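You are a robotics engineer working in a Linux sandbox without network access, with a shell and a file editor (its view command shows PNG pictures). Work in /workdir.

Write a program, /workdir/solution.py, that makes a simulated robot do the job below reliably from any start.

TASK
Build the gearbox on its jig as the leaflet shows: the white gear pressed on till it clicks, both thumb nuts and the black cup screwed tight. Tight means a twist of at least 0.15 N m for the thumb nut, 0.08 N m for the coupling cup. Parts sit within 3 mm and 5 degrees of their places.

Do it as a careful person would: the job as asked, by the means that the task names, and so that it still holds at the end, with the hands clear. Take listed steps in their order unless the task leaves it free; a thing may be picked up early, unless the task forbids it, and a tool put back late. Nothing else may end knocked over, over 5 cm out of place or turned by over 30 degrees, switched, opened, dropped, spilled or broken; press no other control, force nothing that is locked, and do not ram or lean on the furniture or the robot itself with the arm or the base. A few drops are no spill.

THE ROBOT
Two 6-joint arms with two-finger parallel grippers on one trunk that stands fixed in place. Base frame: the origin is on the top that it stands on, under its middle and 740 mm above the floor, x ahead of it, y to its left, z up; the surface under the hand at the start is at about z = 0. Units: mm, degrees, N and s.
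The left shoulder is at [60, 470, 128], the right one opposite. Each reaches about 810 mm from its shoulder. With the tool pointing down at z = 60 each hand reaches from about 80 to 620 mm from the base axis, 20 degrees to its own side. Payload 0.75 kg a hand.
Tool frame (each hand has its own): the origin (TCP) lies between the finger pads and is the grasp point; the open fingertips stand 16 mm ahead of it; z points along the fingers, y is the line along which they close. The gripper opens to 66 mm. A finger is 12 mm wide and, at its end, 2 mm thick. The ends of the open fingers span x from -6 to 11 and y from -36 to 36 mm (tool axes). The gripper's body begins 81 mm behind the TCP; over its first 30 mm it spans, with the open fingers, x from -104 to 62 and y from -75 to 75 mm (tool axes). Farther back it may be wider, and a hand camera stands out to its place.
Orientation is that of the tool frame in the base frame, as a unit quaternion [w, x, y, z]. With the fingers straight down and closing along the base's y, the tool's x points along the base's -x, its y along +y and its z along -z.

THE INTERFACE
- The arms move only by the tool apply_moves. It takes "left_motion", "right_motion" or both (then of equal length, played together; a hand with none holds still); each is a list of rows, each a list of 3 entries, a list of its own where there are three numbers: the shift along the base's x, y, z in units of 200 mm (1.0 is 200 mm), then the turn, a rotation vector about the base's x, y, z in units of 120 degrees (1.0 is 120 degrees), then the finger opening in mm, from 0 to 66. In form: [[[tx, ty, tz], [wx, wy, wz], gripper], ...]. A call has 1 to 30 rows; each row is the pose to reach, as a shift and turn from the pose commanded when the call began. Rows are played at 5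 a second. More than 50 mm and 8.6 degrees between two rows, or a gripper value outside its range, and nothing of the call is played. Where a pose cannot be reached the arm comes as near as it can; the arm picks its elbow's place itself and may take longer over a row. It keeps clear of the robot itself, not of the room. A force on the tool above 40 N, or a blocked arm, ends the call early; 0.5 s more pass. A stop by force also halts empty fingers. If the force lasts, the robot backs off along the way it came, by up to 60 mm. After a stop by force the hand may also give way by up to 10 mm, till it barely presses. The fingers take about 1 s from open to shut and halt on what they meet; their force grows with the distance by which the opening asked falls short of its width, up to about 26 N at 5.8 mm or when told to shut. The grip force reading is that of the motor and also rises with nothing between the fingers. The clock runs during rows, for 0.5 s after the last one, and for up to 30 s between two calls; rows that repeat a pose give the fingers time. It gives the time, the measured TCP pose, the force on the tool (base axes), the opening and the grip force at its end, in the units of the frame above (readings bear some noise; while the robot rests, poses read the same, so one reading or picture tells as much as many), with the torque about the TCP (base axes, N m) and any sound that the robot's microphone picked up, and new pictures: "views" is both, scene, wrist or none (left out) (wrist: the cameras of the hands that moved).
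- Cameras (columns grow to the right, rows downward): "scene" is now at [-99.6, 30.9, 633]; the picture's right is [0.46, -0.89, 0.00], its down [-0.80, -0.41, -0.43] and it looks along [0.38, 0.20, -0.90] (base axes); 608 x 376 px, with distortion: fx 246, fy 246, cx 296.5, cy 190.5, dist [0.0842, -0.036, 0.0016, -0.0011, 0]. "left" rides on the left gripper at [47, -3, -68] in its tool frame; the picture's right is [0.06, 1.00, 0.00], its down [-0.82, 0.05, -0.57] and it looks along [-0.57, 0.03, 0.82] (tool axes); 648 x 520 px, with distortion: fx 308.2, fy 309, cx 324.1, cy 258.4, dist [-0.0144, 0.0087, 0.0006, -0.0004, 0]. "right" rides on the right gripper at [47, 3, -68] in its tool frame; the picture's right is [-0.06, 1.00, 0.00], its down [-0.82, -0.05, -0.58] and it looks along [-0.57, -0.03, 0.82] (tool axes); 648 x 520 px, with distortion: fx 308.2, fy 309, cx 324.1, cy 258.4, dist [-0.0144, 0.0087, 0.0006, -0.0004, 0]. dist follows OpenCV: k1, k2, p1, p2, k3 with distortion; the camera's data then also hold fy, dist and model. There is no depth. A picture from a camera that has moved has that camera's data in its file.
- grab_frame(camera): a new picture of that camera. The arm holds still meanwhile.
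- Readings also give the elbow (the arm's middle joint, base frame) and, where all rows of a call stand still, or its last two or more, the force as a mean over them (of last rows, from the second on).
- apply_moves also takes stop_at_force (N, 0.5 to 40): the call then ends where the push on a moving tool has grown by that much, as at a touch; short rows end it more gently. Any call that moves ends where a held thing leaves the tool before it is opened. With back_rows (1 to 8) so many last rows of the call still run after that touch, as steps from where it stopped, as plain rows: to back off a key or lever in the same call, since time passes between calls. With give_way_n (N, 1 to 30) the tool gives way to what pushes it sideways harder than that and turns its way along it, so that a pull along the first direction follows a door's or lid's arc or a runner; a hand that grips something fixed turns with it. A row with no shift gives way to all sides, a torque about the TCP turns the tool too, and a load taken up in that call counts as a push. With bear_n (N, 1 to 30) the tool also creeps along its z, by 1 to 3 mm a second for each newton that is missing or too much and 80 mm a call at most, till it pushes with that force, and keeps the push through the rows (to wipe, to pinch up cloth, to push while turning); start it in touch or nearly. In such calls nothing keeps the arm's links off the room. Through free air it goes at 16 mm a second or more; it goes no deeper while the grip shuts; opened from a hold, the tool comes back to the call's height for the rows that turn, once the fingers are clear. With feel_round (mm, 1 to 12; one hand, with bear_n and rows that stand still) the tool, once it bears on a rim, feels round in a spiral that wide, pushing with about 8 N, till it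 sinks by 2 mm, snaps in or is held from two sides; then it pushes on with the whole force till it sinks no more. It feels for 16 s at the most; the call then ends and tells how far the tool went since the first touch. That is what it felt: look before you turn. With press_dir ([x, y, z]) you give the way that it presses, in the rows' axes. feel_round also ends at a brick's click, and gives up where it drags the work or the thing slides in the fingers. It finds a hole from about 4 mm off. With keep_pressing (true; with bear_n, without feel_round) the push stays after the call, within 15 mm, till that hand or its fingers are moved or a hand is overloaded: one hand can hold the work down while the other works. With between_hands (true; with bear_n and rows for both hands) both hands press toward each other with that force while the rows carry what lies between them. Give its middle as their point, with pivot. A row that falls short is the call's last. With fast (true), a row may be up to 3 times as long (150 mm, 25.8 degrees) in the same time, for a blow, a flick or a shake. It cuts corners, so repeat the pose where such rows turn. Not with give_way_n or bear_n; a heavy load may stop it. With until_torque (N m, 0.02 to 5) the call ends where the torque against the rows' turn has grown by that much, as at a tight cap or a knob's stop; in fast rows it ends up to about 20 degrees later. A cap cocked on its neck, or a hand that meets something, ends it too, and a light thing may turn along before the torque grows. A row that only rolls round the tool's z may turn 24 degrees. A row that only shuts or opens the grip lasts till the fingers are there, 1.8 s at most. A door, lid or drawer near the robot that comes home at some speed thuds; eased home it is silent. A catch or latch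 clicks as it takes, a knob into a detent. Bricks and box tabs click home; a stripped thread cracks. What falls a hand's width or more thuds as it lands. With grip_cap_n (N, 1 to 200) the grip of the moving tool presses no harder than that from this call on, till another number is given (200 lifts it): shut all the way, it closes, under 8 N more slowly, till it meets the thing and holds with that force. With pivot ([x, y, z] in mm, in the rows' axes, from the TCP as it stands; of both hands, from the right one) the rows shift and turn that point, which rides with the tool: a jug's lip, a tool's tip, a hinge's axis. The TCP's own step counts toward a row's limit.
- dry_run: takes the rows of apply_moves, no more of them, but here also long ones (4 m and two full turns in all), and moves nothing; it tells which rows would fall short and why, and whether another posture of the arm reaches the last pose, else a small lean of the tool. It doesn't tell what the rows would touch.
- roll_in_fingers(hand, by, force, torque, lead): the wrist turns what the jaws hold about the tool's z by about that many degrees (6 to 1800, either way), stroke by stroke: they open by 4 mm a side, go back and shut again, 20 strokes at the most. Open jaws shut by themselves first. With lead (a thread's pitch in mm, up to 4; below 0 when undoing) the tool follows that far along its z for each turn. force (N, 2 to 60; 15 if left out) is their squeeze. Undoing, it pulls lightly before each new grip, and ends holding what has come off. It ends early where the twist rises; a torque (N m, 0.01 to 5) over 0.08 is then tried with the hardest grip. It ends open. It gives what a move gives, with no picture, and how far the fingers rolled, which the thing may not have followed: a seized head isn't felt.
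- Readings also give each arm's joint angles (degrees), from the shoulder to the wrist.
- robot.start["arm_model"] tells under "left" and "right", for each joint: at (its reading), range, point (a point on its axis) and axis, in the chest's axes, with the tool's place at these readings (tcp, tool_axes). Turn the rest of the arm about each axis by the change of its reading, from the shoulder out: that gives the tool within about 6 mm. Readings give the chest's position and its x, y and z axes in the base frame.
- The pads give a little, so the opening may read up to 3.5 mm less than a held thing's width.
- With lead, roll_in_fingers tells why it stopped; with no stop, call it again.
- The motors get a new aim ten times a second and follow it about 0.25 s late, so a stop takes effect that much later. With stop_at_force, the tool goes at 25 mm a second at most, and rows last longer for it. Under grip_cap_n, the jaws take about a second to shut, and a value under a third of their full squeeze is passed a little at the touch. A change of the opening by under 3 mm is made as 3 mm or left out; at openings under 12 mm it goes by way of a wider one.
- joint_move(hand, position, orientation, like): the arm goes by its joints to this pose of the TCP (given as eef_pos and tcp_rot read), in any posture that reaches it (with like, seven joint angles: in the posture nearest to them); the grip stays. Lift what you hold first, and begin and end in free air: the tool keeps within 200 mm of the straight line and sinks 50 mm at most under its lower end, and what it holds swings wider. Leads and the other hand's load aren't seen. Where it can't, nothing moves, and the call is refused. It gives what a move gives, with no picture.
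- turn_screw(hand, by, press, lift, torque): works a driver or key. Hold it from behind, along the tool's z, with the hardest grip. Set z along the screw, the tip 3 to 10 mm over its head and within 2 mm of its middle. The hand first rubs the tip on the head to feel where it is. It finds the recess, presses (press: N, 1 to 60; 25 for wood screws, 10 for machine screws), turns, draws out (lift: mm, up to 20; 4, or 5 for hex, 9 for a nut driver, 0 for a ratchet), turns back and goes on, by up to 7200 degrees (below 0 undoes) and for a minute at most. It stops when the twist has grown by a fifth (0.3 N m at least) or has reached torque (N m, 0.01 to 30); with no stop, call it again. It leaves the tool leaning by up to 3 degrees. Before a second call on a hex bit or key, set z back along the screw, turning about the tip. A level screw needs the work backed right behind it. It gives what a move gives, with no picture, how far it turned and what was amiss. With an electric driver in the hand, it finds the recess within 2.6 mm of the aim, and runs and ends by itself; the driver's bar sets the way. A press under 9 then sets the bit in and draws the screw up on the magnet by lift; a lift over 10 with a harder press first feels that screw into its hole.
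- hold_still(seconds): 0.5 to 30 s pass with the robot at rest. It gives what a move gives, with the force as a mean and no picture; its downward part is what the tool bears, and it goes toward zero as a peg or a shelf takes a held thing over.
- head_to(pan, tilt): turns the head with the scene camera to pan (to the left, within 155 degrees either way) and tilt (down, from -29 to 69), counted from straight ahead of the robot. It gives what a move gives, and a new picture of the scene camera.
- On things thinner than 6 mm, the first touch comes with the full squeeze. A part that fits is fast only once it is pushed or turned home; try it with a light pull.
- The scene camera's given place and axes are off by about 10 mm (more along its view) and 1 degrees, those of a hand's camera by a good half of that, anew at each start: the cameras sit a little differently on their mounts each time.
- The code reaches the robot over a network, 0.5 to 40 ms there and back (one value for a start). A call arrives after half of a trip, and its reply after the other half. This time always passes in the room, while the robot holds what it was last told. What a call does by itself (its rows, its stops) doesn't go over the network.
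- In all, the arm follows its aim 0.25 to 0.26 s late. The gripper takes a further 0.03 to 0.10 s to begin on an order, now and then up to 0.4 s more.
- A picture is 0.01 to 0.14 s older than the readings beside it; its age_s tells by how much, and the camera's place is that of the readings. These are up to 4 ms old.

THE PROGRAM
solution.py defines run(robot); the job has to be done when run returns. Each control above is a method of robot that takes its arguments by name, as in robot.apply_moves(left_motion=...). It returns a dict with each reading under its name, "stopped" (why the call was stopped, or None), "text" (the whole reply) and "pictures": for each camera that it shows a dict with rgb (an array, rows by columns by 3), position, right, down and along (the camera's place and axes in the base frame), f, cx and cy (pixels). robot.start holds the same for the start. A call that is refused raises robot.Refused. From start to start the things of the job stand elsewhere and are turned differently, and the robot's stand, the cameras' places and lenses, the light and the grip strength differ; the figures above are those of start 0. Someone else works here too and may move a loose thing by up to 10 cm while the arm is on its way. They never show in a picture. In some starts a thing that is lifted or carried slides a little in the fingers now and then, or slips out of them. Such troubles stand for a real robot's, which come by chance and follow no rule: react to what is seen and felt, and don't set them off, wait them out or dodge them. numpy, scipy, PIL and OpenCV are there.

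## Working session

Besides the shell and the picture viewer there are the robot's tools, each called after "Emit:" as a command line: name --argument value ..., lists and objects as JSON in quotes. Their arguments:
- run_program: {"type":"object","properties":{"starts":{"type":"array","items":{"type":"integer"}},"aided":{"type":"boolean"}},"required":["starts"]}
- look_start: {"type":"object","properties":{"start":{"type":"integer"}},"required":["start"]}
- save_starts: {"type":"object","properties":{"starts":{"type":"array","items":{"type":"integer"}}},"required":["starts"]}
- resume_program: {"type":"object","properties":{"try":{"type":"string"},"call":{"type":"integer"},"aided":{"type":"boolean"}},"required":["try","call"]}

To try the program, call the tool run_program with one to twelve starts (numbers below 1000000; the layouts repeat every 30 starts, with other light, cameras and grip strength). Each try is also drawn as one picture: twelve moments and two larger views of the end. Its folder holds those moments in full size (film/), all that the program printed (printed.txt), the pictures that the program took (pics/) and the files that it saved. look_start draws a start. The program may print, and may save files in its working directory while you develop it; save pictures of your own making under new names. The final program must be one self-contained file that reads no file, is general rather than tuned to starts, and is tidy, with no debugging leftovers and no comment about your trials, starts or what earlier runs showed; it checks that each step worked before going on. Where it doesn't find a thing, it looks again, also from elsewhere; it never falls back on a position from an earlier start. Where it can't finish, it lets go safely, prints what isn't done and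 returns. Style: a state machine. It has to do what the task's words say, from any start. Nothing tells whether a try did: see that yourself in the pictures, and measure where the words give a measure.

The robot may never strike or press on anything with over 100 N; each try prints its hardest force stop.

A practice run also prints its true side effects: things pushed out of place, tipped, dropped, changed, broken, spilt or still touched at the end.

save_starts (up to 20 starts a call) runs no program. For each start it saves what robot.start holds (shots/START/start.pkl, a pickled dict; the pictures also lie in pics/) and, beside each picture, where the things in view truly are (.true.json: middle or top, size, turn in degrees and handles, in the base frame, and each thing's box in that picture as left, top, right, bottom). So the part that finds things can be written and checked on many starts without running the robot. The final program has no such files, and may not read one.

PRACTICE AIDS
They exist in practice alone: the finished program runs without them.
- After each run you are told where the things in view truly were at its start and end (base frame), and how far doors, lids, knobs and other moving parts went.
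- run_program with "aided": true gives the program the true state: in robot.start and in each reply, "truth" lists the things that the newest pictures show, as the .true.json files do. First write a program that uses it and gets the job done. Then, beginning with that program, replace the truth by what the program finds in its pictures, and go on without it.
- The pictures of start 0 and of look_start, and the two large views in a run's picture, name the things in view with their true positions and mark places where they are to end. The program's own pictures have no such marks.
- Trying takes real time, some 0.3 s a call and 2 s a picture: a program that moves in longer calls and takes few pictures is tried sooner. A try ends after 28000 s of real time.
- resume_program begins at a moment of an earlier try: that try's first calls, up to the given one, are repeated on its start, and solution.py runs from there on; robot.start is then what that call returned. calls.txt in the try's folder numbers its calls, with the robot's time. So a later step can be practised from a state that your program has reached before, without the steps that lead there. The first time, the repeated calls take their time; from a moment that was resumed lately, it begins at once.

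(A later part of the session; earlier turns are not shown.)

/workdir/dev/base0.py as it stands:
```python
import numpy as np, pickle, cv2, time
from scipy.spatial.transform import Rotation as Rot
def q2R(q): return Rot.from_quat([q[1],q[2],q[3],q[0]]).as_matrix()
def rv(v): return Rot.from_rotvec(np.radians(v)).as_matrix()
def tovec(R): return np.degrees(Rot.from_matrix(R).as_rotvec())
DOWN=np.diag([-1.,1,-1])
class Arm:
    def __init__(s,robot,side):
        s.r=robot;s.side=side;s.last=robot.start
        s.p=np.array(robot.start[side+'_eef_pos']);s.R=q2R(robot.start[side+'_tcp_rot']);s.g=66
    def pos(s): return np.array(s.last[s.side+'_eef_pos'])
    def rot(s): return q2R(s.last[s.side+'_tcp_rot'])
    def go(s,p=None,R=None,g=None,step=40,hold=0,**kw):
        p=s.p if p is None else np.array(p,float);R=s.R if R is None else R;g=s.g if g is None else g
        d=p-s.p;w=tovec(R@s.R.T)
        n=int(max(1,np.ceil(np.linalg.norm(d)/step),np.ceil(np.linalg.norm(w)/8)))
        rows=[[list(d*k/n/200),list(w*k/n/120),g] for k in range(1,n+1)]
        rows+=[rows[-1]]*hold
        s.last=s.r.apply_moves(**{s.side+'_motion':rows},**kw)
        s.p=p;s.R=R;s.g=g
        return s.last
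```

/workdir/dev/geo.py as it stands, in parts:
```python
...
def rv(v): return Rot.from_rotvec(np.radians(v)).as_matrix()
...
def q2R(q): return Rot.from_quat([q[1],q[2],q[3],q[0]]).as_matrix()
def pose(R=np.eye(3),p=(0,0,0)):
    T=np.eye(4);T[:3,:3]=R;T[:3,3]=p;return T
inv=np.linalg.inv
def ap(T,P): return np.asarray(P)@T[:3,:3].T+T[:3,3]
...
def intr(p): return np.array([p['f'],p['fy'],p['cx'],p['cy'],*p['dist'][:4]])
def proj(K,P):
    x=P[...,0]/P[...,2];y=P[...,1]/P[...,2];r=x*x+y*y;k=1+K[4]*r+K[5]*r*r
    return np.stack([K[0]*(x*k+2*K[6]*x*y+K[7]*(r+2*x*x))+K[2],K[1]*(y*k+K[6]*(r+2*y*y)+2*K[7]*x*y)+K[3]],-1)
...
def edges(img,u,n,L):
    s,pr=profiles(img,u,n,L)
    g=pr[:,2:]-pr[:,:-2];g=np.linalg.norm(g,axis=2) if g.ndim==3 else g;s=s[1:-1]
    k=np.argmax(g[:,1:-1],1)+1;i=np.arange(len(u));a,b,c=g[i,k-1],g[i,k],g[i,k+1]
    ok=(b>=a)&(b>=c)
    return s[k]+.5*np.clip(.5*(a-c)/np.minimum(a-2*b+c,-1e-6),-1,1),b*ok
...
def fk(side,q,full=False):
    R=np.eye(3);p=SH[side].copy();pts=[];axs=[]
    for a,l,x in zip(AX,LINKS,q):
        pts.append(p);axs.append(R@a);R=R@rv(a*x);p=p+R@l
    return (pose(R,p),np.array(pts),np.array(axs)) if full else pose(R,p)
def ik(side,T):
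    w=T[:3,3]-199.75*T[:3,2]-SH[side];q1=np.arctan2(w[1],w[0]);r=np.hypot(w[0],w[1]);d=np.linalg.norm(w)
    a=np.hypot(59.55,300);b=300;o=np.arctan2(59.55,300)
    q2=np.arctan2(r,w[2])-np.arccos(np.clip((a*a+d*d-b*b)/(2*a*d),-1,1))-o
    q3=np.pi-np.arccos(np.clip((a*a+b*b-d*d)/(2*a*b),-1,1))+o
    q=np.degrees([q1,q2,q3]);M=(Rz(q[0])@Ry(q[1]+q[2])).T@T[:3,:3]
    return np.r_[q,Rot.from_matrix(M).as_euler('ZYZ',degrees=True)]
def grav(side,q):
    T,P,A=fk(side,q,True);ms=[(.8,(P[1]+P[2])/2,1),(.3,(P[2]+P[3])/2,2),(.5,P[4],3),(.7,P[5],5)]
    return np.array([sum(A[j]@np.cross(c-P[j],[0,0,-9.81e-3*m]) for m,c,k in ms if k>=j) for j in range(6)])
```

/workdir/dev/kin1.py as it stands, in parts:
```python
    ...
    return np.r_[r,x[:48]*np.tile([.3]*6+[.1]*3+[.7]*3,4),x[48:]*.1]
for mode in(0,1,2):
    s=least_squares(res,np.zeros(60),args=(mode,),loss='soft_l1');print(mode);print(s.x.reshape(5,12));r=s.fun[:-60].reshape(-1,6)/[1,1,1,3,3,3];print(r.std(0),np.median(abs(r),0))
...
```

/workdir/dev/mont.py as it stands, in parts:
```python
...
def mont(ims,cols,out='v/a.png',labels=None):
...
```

```bash
cd /workdir && cat > dev/kin2.py <<'E'
import sys;sys.path.insert(0,'dev')
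from geo import *
from scipy.optimize import least_squares
DOWN=np.diag([-1.,1,-1])
def torque(side,q,F,M):
    T,P,A=fk(side,q,True);return np.array([A[j]@(np.cross(T[:3,3]-P[j],F)/1000+M) for j in range(6)])
D=[]
for ri,st in enumerate([0,3,7,10]):
    log=pickle.load(open(f'runs/005_start{st}/log.pkl','rb'));R0=log[0]['cmd'][1]
    for d in log[:24]:
        q=ik('left',pose(q2R(d['left_tcp_rot']),d['left_eef_pos']))
        D.append((ri,q,d['cmd'][0],d['cmd'][1]@R0.T@DOWN,-torque('left',q,np.array(d['left_wrist_force']),np.array(d['left_moment'])),grav('left',q)))
def E(x): return np.array([ik('left',pose(R@rv(x[6*ri+3:6*ri+6]),p+x[6*ri:6*ri+3]))-q for ri,q,p,R,t,g in D])
Tq=np.array([d[4] for d in D]);Gq=np.array([d[5] for d in D])
def res(x): return (E(x)-Tq*x[24:30]-Gq*x[30:36]).ravel()
s=least_squares(res,np.zeros(36),loss='soft_l1',f_scale=.1);np.set_printoptions(precision=3);print(s.x.reshape(-1,6));print(s.fun.reshape(-1,6).std(0))
np.set_printoptions(precision=2)
for e,t,g,d,d0 in list(zip(E(s.x),Tq,Gq,D,[D[0]]+D))[:40]: print(e-g*s.x[30:36],t,np.sign(d[1]-d0[1]).astype(int))
E
python3 dev/kin2.py
```

```text
[[ 0.65  -0.677  3.539  0.009 -0.194  0.116]
 [ 1.646 -1.224  3.278 -0.101 -0.081  0.02 ]
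 [ 1.083 -0.838  3.482  0.043 -0.211 -0.011]
 [ 1.731 -0.559  3.639  0.106 -0.031 -0.135]
 [ 0.171  0.02   0.127  0.271 -0.089  1.767]
 [ 4.361 -0.007 -0.211 -1.208 -0.154  0.329]]
[0.185 0.499 0.207 0.178 0.214 0.297]
[-0.04 -0.13  0.23  0.01 -0.1  -0.03] [-0.1   0.3   0.34 -0.06 -0.02  0.02] [0 0 0 0 0 0]
[ 0.16  0.29  0.04 -0.1   0.    0.23] [-0.02  1.43  1.2   0.01 -0.19  0.01] [ 1  1  1 -1 -1  1]
[-0.11  0.09 -0.23  0.13  0.15 -0.34] [-0.09  1.18  1.6  -0.08  0.24 -0.04] [-1 -1  1  1 -1 -1]
[-0.11 -1.2   0.56  0.34 -0.07 -0.37] [ 0.17 -0.14  3.55  0.08  2.61 -0.  ] [-1 -1  1  1 -1 -1]
[-0.04 -0.88  0.36 -0.01 -0.13 -0.22] [ 0.43 -0.35  3.15 -0.02  1.93 -0.05] [-1 -1  1 -1 -1  1]
[-0.19 -0.42 -0.36  0.06  0.07 -0.  ] [ 0.48 -1.78 -1.28  0.16  0.42 -0.01] [ 1 -1 -1 -1  1  1]
[ 0.07  0.32 -0.49 -0.01  0.38  0.52] [-0.15 -0.95 -3.57  0.14 -1.66  0.05] [-1  1 -1  1  1  1]
[ 0.52 -1.08  0.98 -0.41 -0.36  0.67] [-0.35 -0.1   3.23  0.15  1.93 -0.02] [ 1 -1  1 -1 -1  1]
[-0.22  0.09  0.08  0.28  0.34 -0.1 ] [ 0.19  1.11  0.9   0.11 -0.04 -0.05] [-1  1  1 -1 -1  1]
[ 0.06  0.14 -0.28  0.16  0.03  0.4 ] [-0.41 -0.84 -3.59  0.27 -1.78  0.05] [-1  1 -1  1  1 -1]
[-0.01  0.17 -0.27 -0.19  0.02  0.13] [ 0.18 -0.91 -3.6  -0.07 -1.87  0.04] [ 1  1 -1 -1  1  1]
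[-0.43 -0.77  0.5   0.19 -0.22 -0.4 ] [-0.14  0.08  3.02 -0.04  1.8   0.02] [-1 -1  1  1 -1 -1]
[ 0.05  0.11 -0.37 -0.14  0.33 -0.26] [-0.16 -0.53 -3.14 -0.05 -1.81 -0.06] [-1  1 -1  1  1 -1]
[-0.05 -0.71  0.57 -0.08 -0.51 -0.13] [-0.22 -0.27  2.81  0.13  1.7  -0.08] [ 1 -1  1 -1 -1 -1]
[ 0.02  0.2  -0.4  -0.08  0.05  0.33] [-0.35 -0.76 -2.86  0.14 -1.2   0.06] [-1  1 -1  1  1 -1]
[ 0.07  0.02 -0.28  0.06  0.2  -0.36] [ 0.17 -0.61 -3.19 -0.05 -1.65 -0.08] [ 1  1 -1 -1  1 -1]
[ 0.05 -0.94  0.49 -0.04 -0.02 -0.45] [ 0.69 -0.11  3.12  0.2   2.22 -0.09] [ 1 -1  1 -1  1 -1]
[-0.19  0.31 -0.63  0.16  0.49 -0.37] [-0.04 -0.88 -3.6   0.26 -2.04 -0.  ] [-1  1 -1  1  1 -1]
[ 0.03 -0.82  0.38 -0.06 -0.28 -0.03] [ 0.08 -0.06  3.43 -0.1   2.   -0.04] [ 1 -1  1 -1 -1  1]
[-0.04  0.29 -0.6   0.19  0.4   0.18] [-0.45 -0.36 -3.43  0.33 -1.99  0.04] [-1  1 -1  1  1  1]
[ 0.2  -1.05  0.69 -0.39 -0.32  0.55] [ 0.34 -0.27  3.19 -0.3   1.96 -0.02] [ 1 -1  1  1 -1  1]
[ 0.04  0.13 -0.25 -0.13 -0.    0.02] [-0.33 -0.67 -3.45 -0.07 -1.82  0.03] [ 1  1 -1 -1  1  1]
[ 0.08 -1.06  0.37 -0.49 -0.08  0.47] [ 0.14 -0.46  3.19 -0.01  2.13 -0.02] [ 1 -1  1 -1 -1  1]
[ 0.04  0.15 -0.09  0.06  0.17 -0.15] [ 0.21  0.68 -0.04 -0.08 -0.36 -0.05] [-1  1  1 -1  1 -1]
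[-0.1  -0.02  0.21 -0.1  -0.06 -0.21] [-0.17  0.21  0.16 -0.05 -0.05  0.04] [ 1 -1 -1  1  1  1]
[ 0.05  0.11  0.5  -0.08 -0.34 -0.26] [ 0.12  1.    0.67  0.02 -0.47  0.  ] [-1  1 -1 -1 -1 -1]
[-0.15 -0.31  0.54  0.06 -0.34 -0.51] [-0.23  1.08  2.58  0.01  0.82 -0.06] [-1  1  1 -1 -1 -1]
[-0.22 -0.76  0.2   0.11  0.04 -0.17] [0.35 0.11 3.84 0.16 2.21 0.03] [-1 -1  1  1 -1 -1]
[ 0.17 -0.78  0.61 -0.29 -0.54  0.1 ] [ 0.18 -0.08  3.29 -0.13  1.79 -0.08] [-1 -1  1 -1 -1  1]
[ 0.11 -0.4  -0.53 -0.13  0.33  0.12] [ 0.06 -1.93 -1.28 -0.1   0.68 -0.02] [ 1 -1 -1 -1  1  1]
[ 0.03  0.47 -0.49 -0.17  0.08  0.33] [-0.13 -0.93 -3.49 -0.01 -1.51  0.02] [-1  1 -1  1  1  1]
[-0.07 -0.03  0.18 -0.06 -0.2  -0.09] [-0.17  0.48  1.99  0.07  0.82 -0.04] [ 1 -1  1 -1 -1  1]
[-0.12  0.25  0.49 -0.27 -0.38  0.46] [-0.21  1.28  1.02  0.04 -0.36  0.  ] [-1  1  1 -1 -1  1]
[ 0.09 -0.79 -0.51 -0.02  0.27  0.12] [ 0.12 -1.97 -1.28  0.35  0.61  0.06] [-1 -1 -1  1  1 -1]
[ 0.04  0.12 -0.32 -0.12  0.1  -0.04] [ 0.19 -0.57 -2.97 -0.08 -1.43  0.01] [ 1  1 -1 -1  1  1]
[-0.42 -0.86  0.39  0.44 -0.34 -0.58] [-0.13 -0.1   3.3   0.07  1.85  0.08] [-1 -1  1  1 -1 -1]
[ 0.02  0.11 -0.34 -0.01  0.14 -0.19] [-0.71 -0.75 -3.54 -0.22 -1.68 -0.01] [-1  1 -1  1  1 -1]
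[-0.14 -0.63  0.39  0.15 -0.3  -0.66] [-0.53  0.01  3.06  0.07  1.63 -0.09] [ 1 -1  1 -1 -1 -1]
[-0.26  0.29 -0.28  0.2   0.11 -0.52] [-0.27 -0.59 -2.87  0.12 -1.18  0.07] [-1 -1 -1  1  1 -1]
[ 0.05  0.21 -0.49 -0.22  0.32 -0.03] [ 0.3  -1.1  -3.59  0.02 -1.44 -0.06] [ 1  1 -1 -1  1 -1]
```

```bash
cd /workdir && cat dev/base0.py dev/geo.py > solution.py; cat >> solution.py <<'E'
def run(robot):
    L=Arm(robot,'left'); log=[];L.R=DOWN;L.p=L.p+[1,-.7,3.5]
    def rec(r,tag=''):
        d={k:v for k,v in r.items() if k not in('text','pictures','truth')}
        d['cmd']=(L.p.copy(),L.R.copy(),L.g);d['tag']=tag;log.append(d)
    rec(robot.start,'start')
    t0=time.time()
    rec(L.go([335,220,120],DOWN,hold=1),'go')
    for k in range(3): rec(robot.hold_still(seconds=1),'hold')
    q=ik('left',pose(L.R,L.p))
    for d in [.15]*12+[-.15]*20+[.05]*30:
        q=q+d*np.array([1,1,-1,1,1,1]);T=fk('left',q);rec(L.go(T[:3,3],T[:3,:3]),'step')
    for k in range(3): rec(robot.hold_still(seconds=3),'hold')
    for d in [-3,-.5,-.5,3,.5,.5,1,2,-2,-1]:
        q=q+d*np.array([1,1,-1,1,1,1]);T=fk('left',q);rec(L.go(T[:3,3],T[:3,:3]),'step');rec(robot.hold_still(seconds=1),'hold')
    print(time.time()-t0)
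    pickle.dump(log,open('log.pkl','wb'))
E
```

```text
(no output)
```

Emit:
run_program --starts '[0]'

```text
start 0: the program ran to its end; ended at 84 s after 89 calls; force stops 0; side effects: none; picture: runs/006_start0/film.png
truly, at the start (base frame, mm): sealed bearing middle [465.0, 271.0, 4.0], turned 163.0 degrees; sealed bearing middle [279.0, 496.0, 4.0], turned -120.0 degrees; sealed bearing middle [282.0, 46.0, 4.0], turned -81.0 degrees; sealed bearing middle [384.0, 72.0, 4.0], turned -101.0 degrees; input shaft middle [410.0, 445.0, 43.0], turned -90.0 degrees; geared output shaft middle [194.0, 297.0, 29.0], turned -163.0 degrees; bearing bridge middle [172.0, -83.0, 6.0], turned -98.0 degrees; gear spacer middle [248.0, 147.0, 4.0], turned 73.0 degrees; thumb nut middle [200.0, 369.0, 7.0], turned 26.0 degrees; thumb nut middle [337.0, 355.0, 7.0], turned 131.0 degrees; drive gear middle [217.0, 80.0, 5.0], turned -170.0 degrees; coupling cup middle [239.0, -55.0, 14.0], turned -79.0 degrees; yellow-ringed slick tyre middle [425.0, -306.0, 24.0], turned -90.0 degrees; car leaflet middle [626.0, -470.0, 133.0], turned -90.0 degrees; engine cowl middle [335.0, -310.0, 18.0], turned -90.0 degrees; red-ringed slick tyre middle [425.0, -230.0, 24.0], turned -90.0 degrees
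truly, at the end (base frame, mm): sealed bearing middle [465.0, 271.0, 4.0], turned 163.0 degrees; sealed bearing middle [279.0, 496.0, 4.0], turned -120.0 degrees; sealed bearing middle [282.0, 46.0, 4.0], turned -81.0 degrees; sealed bearing middle [384.0, 72.0, 4.0], turned -101.0 degrees; input shaft middle [410.0, 445.0, 43.0], turned -90.0 degrees; geared output shaft middle [194.0, 297.0, 29.0], turned -163.0 degrees; bearing bridge middle [172.0, -83.0, 6.0], turned -98.0 degrees; gear spacer middle [248.0, 147.0, 4.0], turned 73.0 degrees; thumb nut middle [200.0, 369.0, 7.0], turned 26.0 degrees; thumb nut middle [337.0, 355.0, 7.0], turned 131.0 degrees; drive gear middle [217.0, 80.0, 5.0], turned -170.0 degrees; coupling cup middle [239.0, -55.0, 14.0], turned -79.0 degrees; yellow-ringed slick tyre middle [425.0, -306.0, 24.0], turned -90.0 degrees; car leaflet middle [626.0, -470.0, 133.0], turned -90.0 degrees; engine cowl middle [335.0, -310.0, 18.0], turned -90.0 degrees; gearbox leaflet middle [610.0, 262.0, 133.0], turned -91.0 degrees
84.313472032547
```

```bash
cd /workdir && cat > /tmp/k.py <<'E'
import sys;sys.path.insert(0,'dev')
from geo import *
log=pickle.load(open('runs/006_start0/log.pkl','rb'))
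q0=None
for i,d in enumerate(log):
    q=ik('left',pose(q2R(d['left_tcp_rot']),d['left_eef_pos']));c=ik('left',pose(d['cmd'][1],d['cmd'][0]))
    if i<=1:q0=c
    if 37<i<66 and i%3: continue
    print(d['tag'][0],'%.2f'%(c-q0)[0],' '.join('%5.2f'%x for x in (q-q0)),'|',' '.join('%5.2f'%x for x in c-q),d['left_wrist_force'])
E
python3 /tmp/k.py
```

```text
s 0.00 -0.07 -0.00  0.70  0.10 -0.06  0.07 |  0.07  0.00 -0.70 -0.10  0.06 -0.07 [0.3, 0.1, 1.3]
g 0.00 -0.35 -0.00  0.29  0.19  0.19 -0.30 |  0.35  0.00 -0.29 -0.19 -0.19  0.30 [1.1, -0.7, 4.5]
h 0.00 -0.31  0.03  0.31  0.11  0.23 -0.24 |  0.31 -0.03 -0.31 -0.11 -0.23  0.24 [1.0, -0.2, 4.5]
h 0.00 -0.29  0.02  0.36  0.11  0.18 -0.21 |  0.29 -0.02 -0.36 -0.11 -0.18  0.21 [0.0, -0.3, 3.5]
h 0.00 -0.29  0.01  0.43  0.11  0.12 -0.21 |  0.29 -0.01 -0.43 -0.11 -0.12  0.21 [0.2, 0.5, 4.3]
s 0.15 -0.21  0.04  0.42  0.11  0.11 -0.25 |  0.36  0.11 -0.57  0.04  0.04  0.40 [-1.6, 1.1, 1.8]
s 0.30  0.10  0.05  0.43  0.12  0.09  0.06 |  0.20  0.25 -0.73  0.18  0.21  0.24 [0.8, -1.4, 3.9]
s 0.45  0.12  0.27  0.51  0.49  0.26  0.07 |  0.33  0.18 -0.96 -0.04  0.19  0.38 [-5.6, 5.0, -1.3]
s 0.60  0.24  0.38  0.50  0.66  0.14  0.01 |  0.36  0.22 -1.10 -0.06  0.46  0.59 [-6.2, 5.4, -0.7]
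s 0.75  0.47  0.37  0.56  0.66  0.09  0.24 |  0.28  0.38 -1.31  0.09  0.66  0.51 [-5.7, 5.0, 0.2]
s 0.90  0.59  0.57  0.34  0.77  0.35  0.67 |  0.31  0.33 -1.24  0.13  0.55  0.23 [-5.1, 4.0, -0.1]
s 1.05  0.67  0.86  0.03  1.06  0.92  0.77 |  0.38  0.19 -1.08 -0.01  0.13  0.28 [-7.8, 5.9, -2.2]
s 1.20  0.84  0.96 -0.06  1.16  0.98  0.80 |  0.36  0.24 -1.14  0.04  0.22  0.40 [-7.8, 7.4, -2.6]
s 1.35  1.05  0.99 -0.00  1.17  0.89  1.00 |  0.30  0.36 -1.35  0.18  0.46  0.35 [-5.5, 5.7, -0.7]
s 1.50  1.23  1.27 -0.35  1.29  1.34  1.49 |  0.27  0.23 -1.15  0.21  0.16  0.01 [-7.8, 5.6, -2.4]
s 1.65  1.44  1.48 -0.51  1.40  1.53  1.66 |  0.21  0.17 -1.14  0.25  0.12 -0.01 [-8.2, 6.1, -2.0]
s 1.80  1.64  1.52 -0.67  1.50  1.72  1.72 |  0.16  0.28 -1.13  0.30  0.08  0.08 [-4.8, 3.3, 0.3]
s 1.65  1.64  1.52 -0.67  1.50  1.72  1.72 |  0.01  0.13 -0.98  0.15 -0.07 -0.07 [-5.7, 3.4, -0.9]
s 1.50  1.54  1.53 -0.68  1.57  1.64  1.59 | -0.04 -0.03 -0.82 -0.07 -0.14 -0.09 [1.9, -0.7, 1.7]
s 1.35  1.29  1.53 -0.72  1.56  1.69  1.35 |  0.06 -0.18 -0.63 -0.21 -0.34  0.00 [-1.5, 1.2, 1.2]
s 1.20  1.24  1.56 -0.63  1.54  1.24  1.30 | -0.04 -0.36 -0.57 -0.34 -0.04 -0.10 [4.3, -4.0, 0.7]
s 1.05  0.98  1.50 -0.47  1.52  0.99  1.04 |  0.07 -0.45 -0.58 -0.47  0.06  0.01 [2.6, -1.9, 0.3]
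s 0.90  0.80  1.53 -0.47  1.51  0.96  0.87 |  0.10 -0.63 -0.43 -0.61 -0.06  0.03 [6.5, -5.8, 0.6]
s 0.75  0.83  1.50 -0.23  1.00  0.78  0.72 | -0.08 -0.75 -0.52 -0.25 -0.03  0.03 [8.3, -6.7, 1.1]
s 0.60  0.62  1.47 -0.22  0.99  0.80  0.51 | -0.02 -0.87 -0.38 -0.39 -0.20  0.09 [7.6, -6.8, -0.8]
s 0.45  0.47  1.53 -0.25  0.64  0.80  0.36 | -0.02 -1.08 -0.20 -0.19 -0.35  0.09 [7.7, -6.0, -1.1]
s 0.30  0.52  1.22  0.30  0.53  0.16  0.33 | -0.22 -0.92 -0.60 -0.23  0.14 -0.03 [10.7, -8.4, -0.7]
s 0.15  0.16  1.04  0.41  0.52  0.23  0.21 | -0.01 -0.89 -0.56 -0.37 -0.08 -0.06 [9.3, -7.8, -1.5]
s 0.00  0.02  0.99  0.46  0.43  0.16  0.10 | -0.02 -0.99 -0.46 -0.43 -0.16 -0.10 [9.5, -7.4, -2.9]
s -0.15 -0.07  0.85  0.64 -0.10 -0.03 -0.03 | -0.08 -1.00 -0.49 -0.05 -0.12 -0.12 [7.6, -6.5, -1.2]
s -0.30 -0.35  0.84  0.59 -0.11  0.03 -0.20 |  0.05 -1.14 -0.29 -0.19 -0.33 -0.10 [8.9, -7.7, -1.2]
s -0.45 -0.40  0.45  1.00 -0.13 -0.47 -0.24 | -0.05 -0.90 -0.55 -0.32  0.02 -0.21 [9.5, -9.5, 0.7]
s -0.60 -0.55  0.42  1.12 -0.21 -0.48 -0.25 | -0.05 -1.02 -0.52 -0.39 -0.12 -0.35 [7.7, -6.6, -1.5]
s -0.75 -0.64  0.21  1.40 -0.74 -0.69 -0.38 | -0.11 -0.96 -0.65 -0.01 -0.06 -0.37 [9.6, -8.1, -0.3]
s -0.90 -0.76  0.14  1.48 -0.66 -0.78 -0.76 | -0.14 -1.04 -0.58 -0.24 -0.12 -0.14 [6.4, -5.4, -1.6]
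s -1.05 -0.91 -0.08  1.66 -0.85 -1.07 -0.72 | -0.14 -0.97 -0.61 -0.20  0.02 -0.33 [9.0, -8.2, 0.2]
s -1.20 -1.18 -0.31  1.78 -0.86 -1.12 -0.99 | -0.02 -0.89 -0.58 -0.34 -0.08 -0.21 [10.0, -8.4, -0.3]
s -1.15 -1.18 -0.33  1.81 -0.86 -1.13 -0.99 |  0.03 -0.82 -0.66 -0.29 -0.02 -0.16 [7.6, -7.6, -0.7]
s -1.05 -1.19 -0.35  1.81 -0.86 -1.11 -1.00 |  0.14 -0.70 -0.76 -0.19  0.06 -0.05 [6.5, -6.0, -1.0]
s -0.90 -1.14 -0.37  1.82 -0.77 -1.18 -1.09 |  0.24 -0.53 -0.92 -0.13  0.28  0.19 [4.8, -5.7, 0.2]
s -0.75 -0.95 -0.38  1.81 -0.86 -1.08 -0.99 |  0.20 -0.37 -1.06  0.11  0.33  0.24 [0.0, -0.3, -2.8]
s -0.60 -0.67 -0.35  1.73 -0.85 -1.02 -0.71 |  0.07 -0.25 -1.13  0.25  0.42  0.11 [-0.1, -0.2, -1.0]
s -0.45 -0.44 -0.43  1.82 -0.86 -1.19 -0.48 | -0.01 -0.02 -1.37  0.41  0.74  0.03 [-0.3, -0.4, -0.9]
s -0.30 -0.47 -0.35  1.42 -0.15 -0.58 -0.42 |  0.17  0.05 -1.12 -0.15  0.28  0.12 [-7.0, 5.9, -2.5]
s -0.15 -0.40 -0.38  1.45 -0.07 -0.67 -0.26 |  0.25  0.23 -1.30 -0.08  0.52  0.11 [-3.5, 3.9, -0.8]
s -0.00 -0.17 -0.38  1.45  0.02 -0.59 -0.18 |  0.17  0.38 -1.45 -0.02  0.59  0.18 [-7.0, 4.9, -1.6]
s 0.15 -0.08 -0.29  1.37  0.11 -0.53 -0.12 |  0.23  0.44 -1.52  0.04  0.68  0.27 [-5.0, 4.1, 0.6]
s 0.30  0.05 -0.10  1.19  0.30 -0.22  0.06 |  0.25  0.40 -1.49 -0.00  0.52  0.24 [-6.6, 4.9, -0.3]
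h 0.30  0.07  0.02  1.09  0.30 -0.24 -0.04 |  0.23  0.28 -1.39 -0.00  0.54  0.34 [-4.6, 3.9, 0.1]
h 0.30  0.10  0.07  1.05  0.30 -0.24 -0.01 |  0.20  0.23 -1.35 -0.00  0.54  0.31 [-4.2, 2.3, -0.6]
h 0.30  0.07  0.06  1.07  0.39 -0.33 -0.07 |  0.23  0.24 -1.37 -0.09  0.63  0.37 [-3.0, 3.2, 1.2]
s -2.70 -2.94 -1.59  2.98 -2.18 -2.44 -2.60 |  0.24 -1.11 -0.28 -0.52 -0.26 -0.10 [8.5, -8.2, -0.1]
h -2.70 -2.94 -1.66  3.09 -2.26 -2.57 -2.68 |  0.24 -1.04 -0.39 -0.44 -0.13 -0.02 [8.5, -8.9, 0.4]
s -3.20 -3.21 -2.06  3.51 -2.87 -2.84 -3.18 |  0.01 -1.14 -0.31 -0.33 -0.36 -0.02 [8.3, -8.4, -0.7]
h -3.20 -3.21 -2.09  3.54 -2.87 -2.85 -3.18 |  0.01 -1.11 -0.34 -0.33 -0.35 -0.02 [8.2, -7.9, 0.1]
s -3.70 -3.67 -2.65  4.03 -3.38 -3.61 -3.32 | -0.03 -1.05 -0.33 -0.32 -0.09 -0.38 [9.2, -8.5, -0.3]
h -3.70 -3.79 -2.70  4.09 -3.38 -3.63 -3.43 |  0.09 -1.00 -0.39 -0.32 -0.07 -0.27 [7.2, -7.9, -0.7]
s -0.70 -0.87 -0.81  1.70 -0.86 -0.86 -0.68 |  0.17  0.11 -1.00  0.16  0.16 -0.02 [-7.4, 7.0, -2.4]
h -0.70 -0.88 -0.82  1.71 -0.78 -0.94 -0.72 |  0.18  0.12 -1.01  0.08  0.24  0.02 [-6.6, 4.8, -1.9]
s -0.20 -0.67 -0.30  1.31  0.11 -0.45 -0.71 |  0.47  0.10 -1.11 -0.31  0.25  0.51 [-7.5, 6.9, -2.3]
h -0.20 -0.63 -0.26  1.23  0.11 -0.41 -0.66 |  0.43  0.06 -1.03 -0.31  0.21  0.46 [-6.8, 5.8, -2.0]
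s 0.30  0.03 -0.09  1.12  0.30 -0.31  0.38 |  0.27  0.39 -1.42  0.00  0.61 -0.08 [-7.0, 6.7, -2.2]
h 0.30  0.01  0.10  0.89  0.48 -0.12  0.30 |  0.29  0.20 -1.19 -0.18  0.42 -0.00 [-6.2, 6.0, -1.8]
s 1.30  1.35  1.06  0.11  0.92  0.80  1.27 | -0.05  0.24 -1.41  0.38  0.50  0.03 [-8.1, 5.9, -1.2]
h 1.30  1.36  1.09  0.05  0.92  0.83  1.27 | -0.06  0.21 -1.35  0.38  0.47  0.03 [-7.0, 6.4, -2.0]
s 3.30  3.18  3.02 -1.89  3.17  2.64  3.30 |  0.12  0.28 -1.41  0.13  0.66 -0.00 [-7.8, 7.1, -2.6]
h 3.30  3.20  3.23 -2.23  3.20  3.09  3.33 |  0.10  0.07 -1.07  0.10  0.21 -0.03 [-7.2, 5.7, -1.2]
s 1.30  1.21  2.45 -0.81  1.52  1.26  1.50 |  0.09 -1.15 -0.49 -0.22  0.04 -0.20 [9.8, -8.8, -0.6]
h 1.30  1.17  2.30 -0.56  1.50  1.00  1.23 |  0.13 -1.00 -0.74 -0.20  0.30  0.07 [8.0, -7.8, -1.2]
s 0.30  0.27  1.48  0.19  0.64  0.42  0.39 |  0.03 -1.18 -0.49 -0.34 -0.12 -0.09 [10.3, -8.6, 0.5]
h 0.30  0.26  1.31  0.32  0.63  0.28  0.39 |  0.04 -1.01 -0.62 -0.33  0.02 -0.09 [9.5, -7.9, -0.4]
```

```bash
cd /workdir
cat > /tmp/m.py <<'E'
import sys,pickle,cv2;sys.path.insert(0,'dev')
import numpy as np
from mont import mont
ims=[]
for st,k in ((0,None),(7,None),(3,25),(10,27)):
    log=pickle.load(open(f'runs/005_start{st}/log.pkl','rb'))
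    im=np.median([d['pictures']['left']['rgb'] for d in log[:23]],0) if k is None else log[k]['pictures']['left']['rgb']
    im=(255*(im/255)**.6).astype(np.uint8)[190:400,110:590,::-1]
    ims.append(cv2.resize(im,None,fx=2,fy=2,interpolation=cv2.INTER_CUBIC))
mont(ims,2)
E
python3 /tmp/m.py
```

```text
(no output)
```

View /workdir/v/a.png

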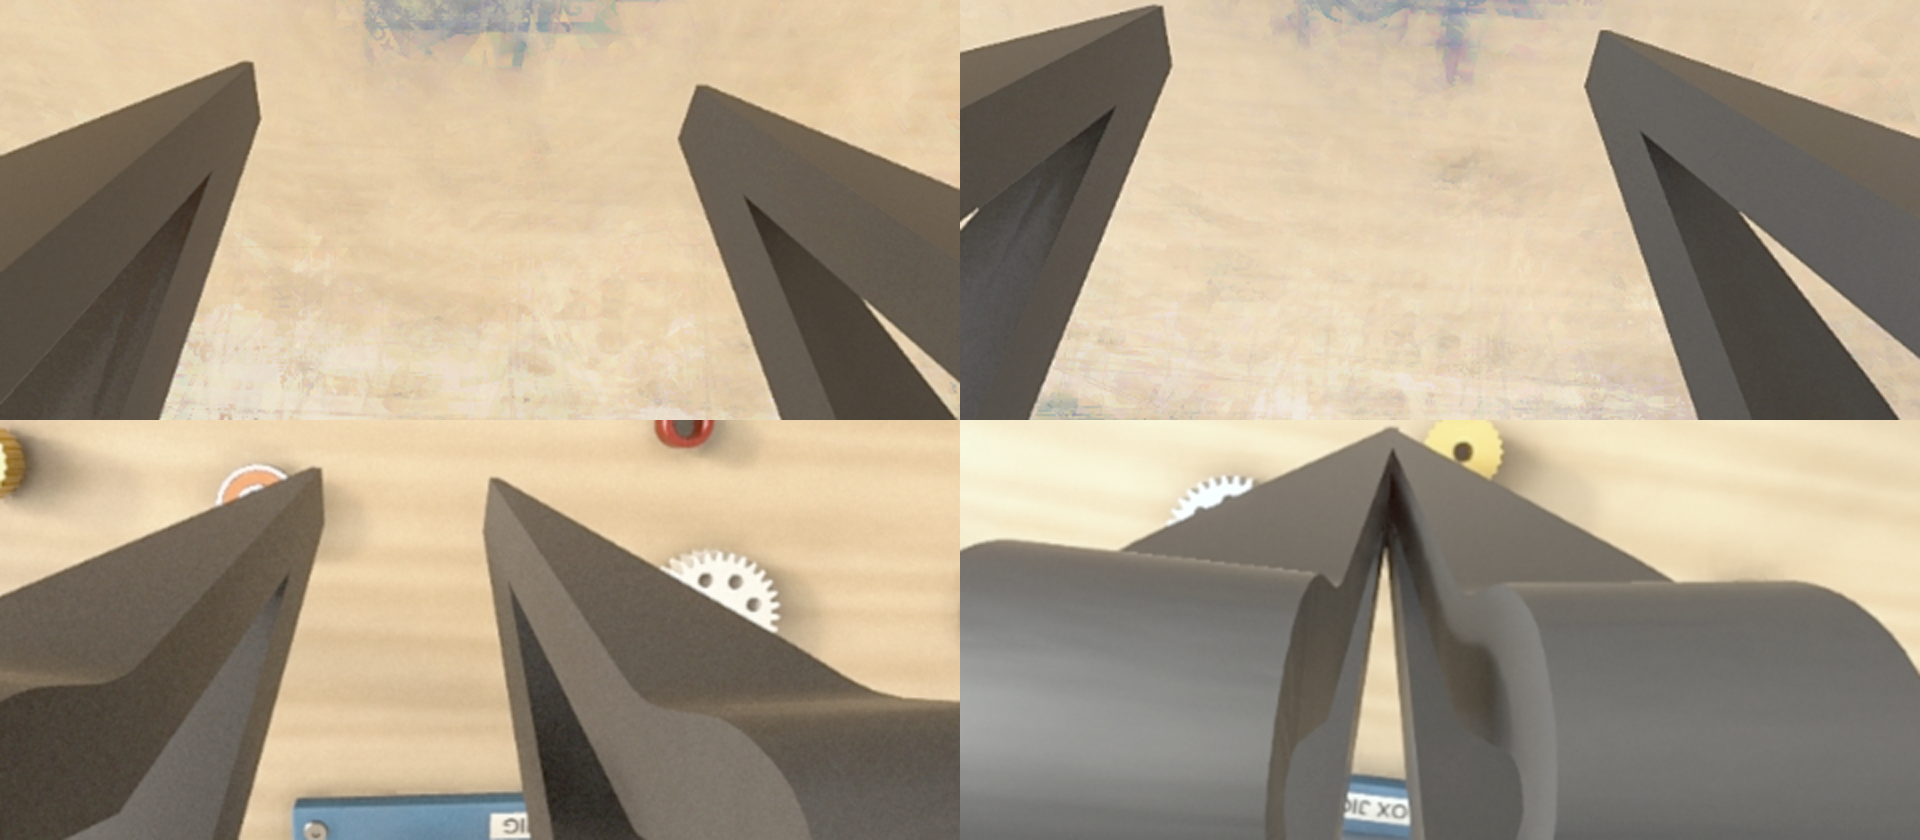

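```bash
cd /workdir && cat > dev/fing.py <<'E'
exec(open('dev/kin1.py').read().split('for mode in')[0])
from mont import mont
s=least_squares(res,np.zeros(60),args=(0,),loss='soft_l1');x=s.x
F=[]
for ri,st in enumerate([0,3,7,10]):
    log=pickle.load(open(f'runs/005_start{st}/log.pkl','rb'));X=[d[3] for d in D if d[0]==ri][0]
    print([d['left_finger_gap'] for d in log[23:]],[d['left_finger_force'] for d in log[23:]])
    for k in(None,24,25,26):
        im=np.median([d['pictures']['left']['rgb'] for d in log[:23]],0) if k is None else log[k]['pictures']['left']['rgb']
        F.append((ri,im.astype(np.float32).mean(2),log[k or 1]['left_finger_gap'],X))
K=intr(log[0]['pictures']['left'])-[0,0,.5,.5,0,0,0,0]
g=np.array([6,-6,0,16,16,-.25,.0,.25,.4,2,16])
def fm(g,gap):
    x1,x0,y0,z1,z0,a,b,c,d,t,zc=g;P=[];T=[]
    for s in(-1,1):
        for p,q,n in(([x1,y0,z1],[x0,y0,z0],8),([x0,y0,z0],[x0+a*45,y0+b*45,z0-45],16),([x1+c*25,y0+t+d*25,zc-25],[x1,y0+t,zc],16)):
            p=(np.array(p)+[0,gap/2,0])*[1,s,1];q=(np.array(q)+[0,gap/2,0])*[1,s,1]
            P.append(p+(q-p)*np.linspace(.2 if n==8 else .08,.8 if n==8 else .92,n)[:,None]);T.append(np.tile((q-p)*s,(n,1)))
    return np.vstack(P),np.vstack(T)
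def cam(x,ri,X): p=x[12*ri:12*ri+12];return inv(pose(rv(p[9:]),p[6:9])@X)
for L in(16,10,6,3,2,2):
    M=[]
    for ri,im,gap,X in F:
        P,T=fm(g,gap);C=cam(x,ri,X);u=proj(K,ap(C,P));t=proj(K,ap(C,P+T*.001))-u;t/=np.linalg.norm(t,axis=1)[:,None];n=np.c_[-t[:,1],t[:,0]]
        d,sg=edges(im,u,n,L);M.append((u+n*d[:,None],n,sg>12))
    def r2(y):
        r=[((proj(K,ap(cam(y,ri,X),fm(y[60:],gap)[0]))-m)*n).sum(1)[ok] for (ri,im,gap,X),(m,n,ok) in zip(F,M)]
        return np.r_[np.concatenate(r),res(y[:60],0),(y[63]-y[70])*3]
    s=least_squares(r2,np.r_[x,g],loss='soft_l1',f_scale=.5,max_nfev=8);x=s.x[:60];g=s.x[60:]
    print(L,g,np.median(abs(s.fun[:900])))
print(x[:48].reshape(4,12))
r=res(x,0)[:-60].reshape(-1,6)/[1,1,1,3,3,3];print(r.std(0),np.median(abs(r),0))
ims=[]
for (ri,im,gap,X),(m,n,ok) in list(zip(F,M))[::5]:
    im=cv2.cvtColor(cv2.resize(im[180:400,110:590].astype(np.uint8),None,fx=2,fy=2),8)
    for u,o in zip(proj(K,ap(cam(x,ri,X),fm(g,gap)[0])),ok): cv2.circle(im,tuple(((u-[110,180]+.5)*2).astype(int)),1,(0,255,0) if o else (0,0,255),-1)
    ims.append(im)
mont(ims[:2],2)
E
time python3 dev/fing.py
```

```text
[ 46.98  -3.02 -68.14] [-28.08 -26.45  83.6 ]
[ 47.22  -2.63 -68.01] [-28.04 -26.47  83.6 ]
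[ 46.83  -2.94 -68.11] [-28.09 -26.44  83.6 ]
[ 46.92  -2.94 -68.11] [-28.11 -26.45  83.66]
[66.0, 45.0, 26.0, 15.0, 0.0] [0.1, 0.0, 0.1, 0.1, 20.4]
[65.9, 44.9, 26.1, 14.8, 0.0] [0.1, 0.1, 0.1, 0.1, 25.7]
[66.0, 44.9, 26.1, 14.9, 0.0] [0.0, 0.0, 0.0, 0.0, 24.0]
[66.0, 45.0, 26.0, 14.9, 0.0] [0.1, 0.0, 0.1, 0.0, 26.1]
16 [ 6.43 -5.89  0.43 16.02 15.97 -0.2   0.09  0.3   0.47  2.19 16.18] 1.520763275065653
10 [ 7.49 -2.96  0.25 16.38 15.61 -0.31  0.09  0.22  0.36  2.06 16.37] 0.27355902003502724
6 [ 7.49 -2.95  0.25 16.38 15.61 -0.31  0.09  0.23  0.37  2.06 16.38] 0.3086056834383905
3 [ 9.18 -0.73 -0.06 15.08 15.3  -0.35  0.1   0.21  0.43  1.97 15.03] 0.13674952473532898
2 [ 9.17 -0.73 -0.06 15.03 15.16 -0.36  0.1   0.21  0.43  1.94 15.03] 0.12364832241991466
2 [ 9.17 -0.73 -0.06 15.03 15.15 -0.36  0.1   0.2   0.43  1.94 15.03] 0.12507071643970394
[[ 0.07 -0.43  0.45 -0.5  -0.6   1.59  6.65 -7.01  3.17  0.17 -0.01  0.33]
 [ 0.85  1.41 -1.6   0.01  2.96  3.81  6.17  3.41 -1.88  0.1   0.09 -0.04]
 [ 0.15  0.22 -0.32  0.02  0.78  1.05  1.06  0.77 -2.82 -0.78 -0.1  -0.31]
 [ 1.8  -0.82  1.11 -4.32 -0.59  1.    1.34  0.1  -7.22  0.15 -0.22 -0.39]]
[0.48 0.65 0.77 0.15 0.1  0.06] [0.27 0.26 0.31 0.07 0.07 0.03]
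real	0m30.889s
user	0m34.847s
sys	0m0.162s
```

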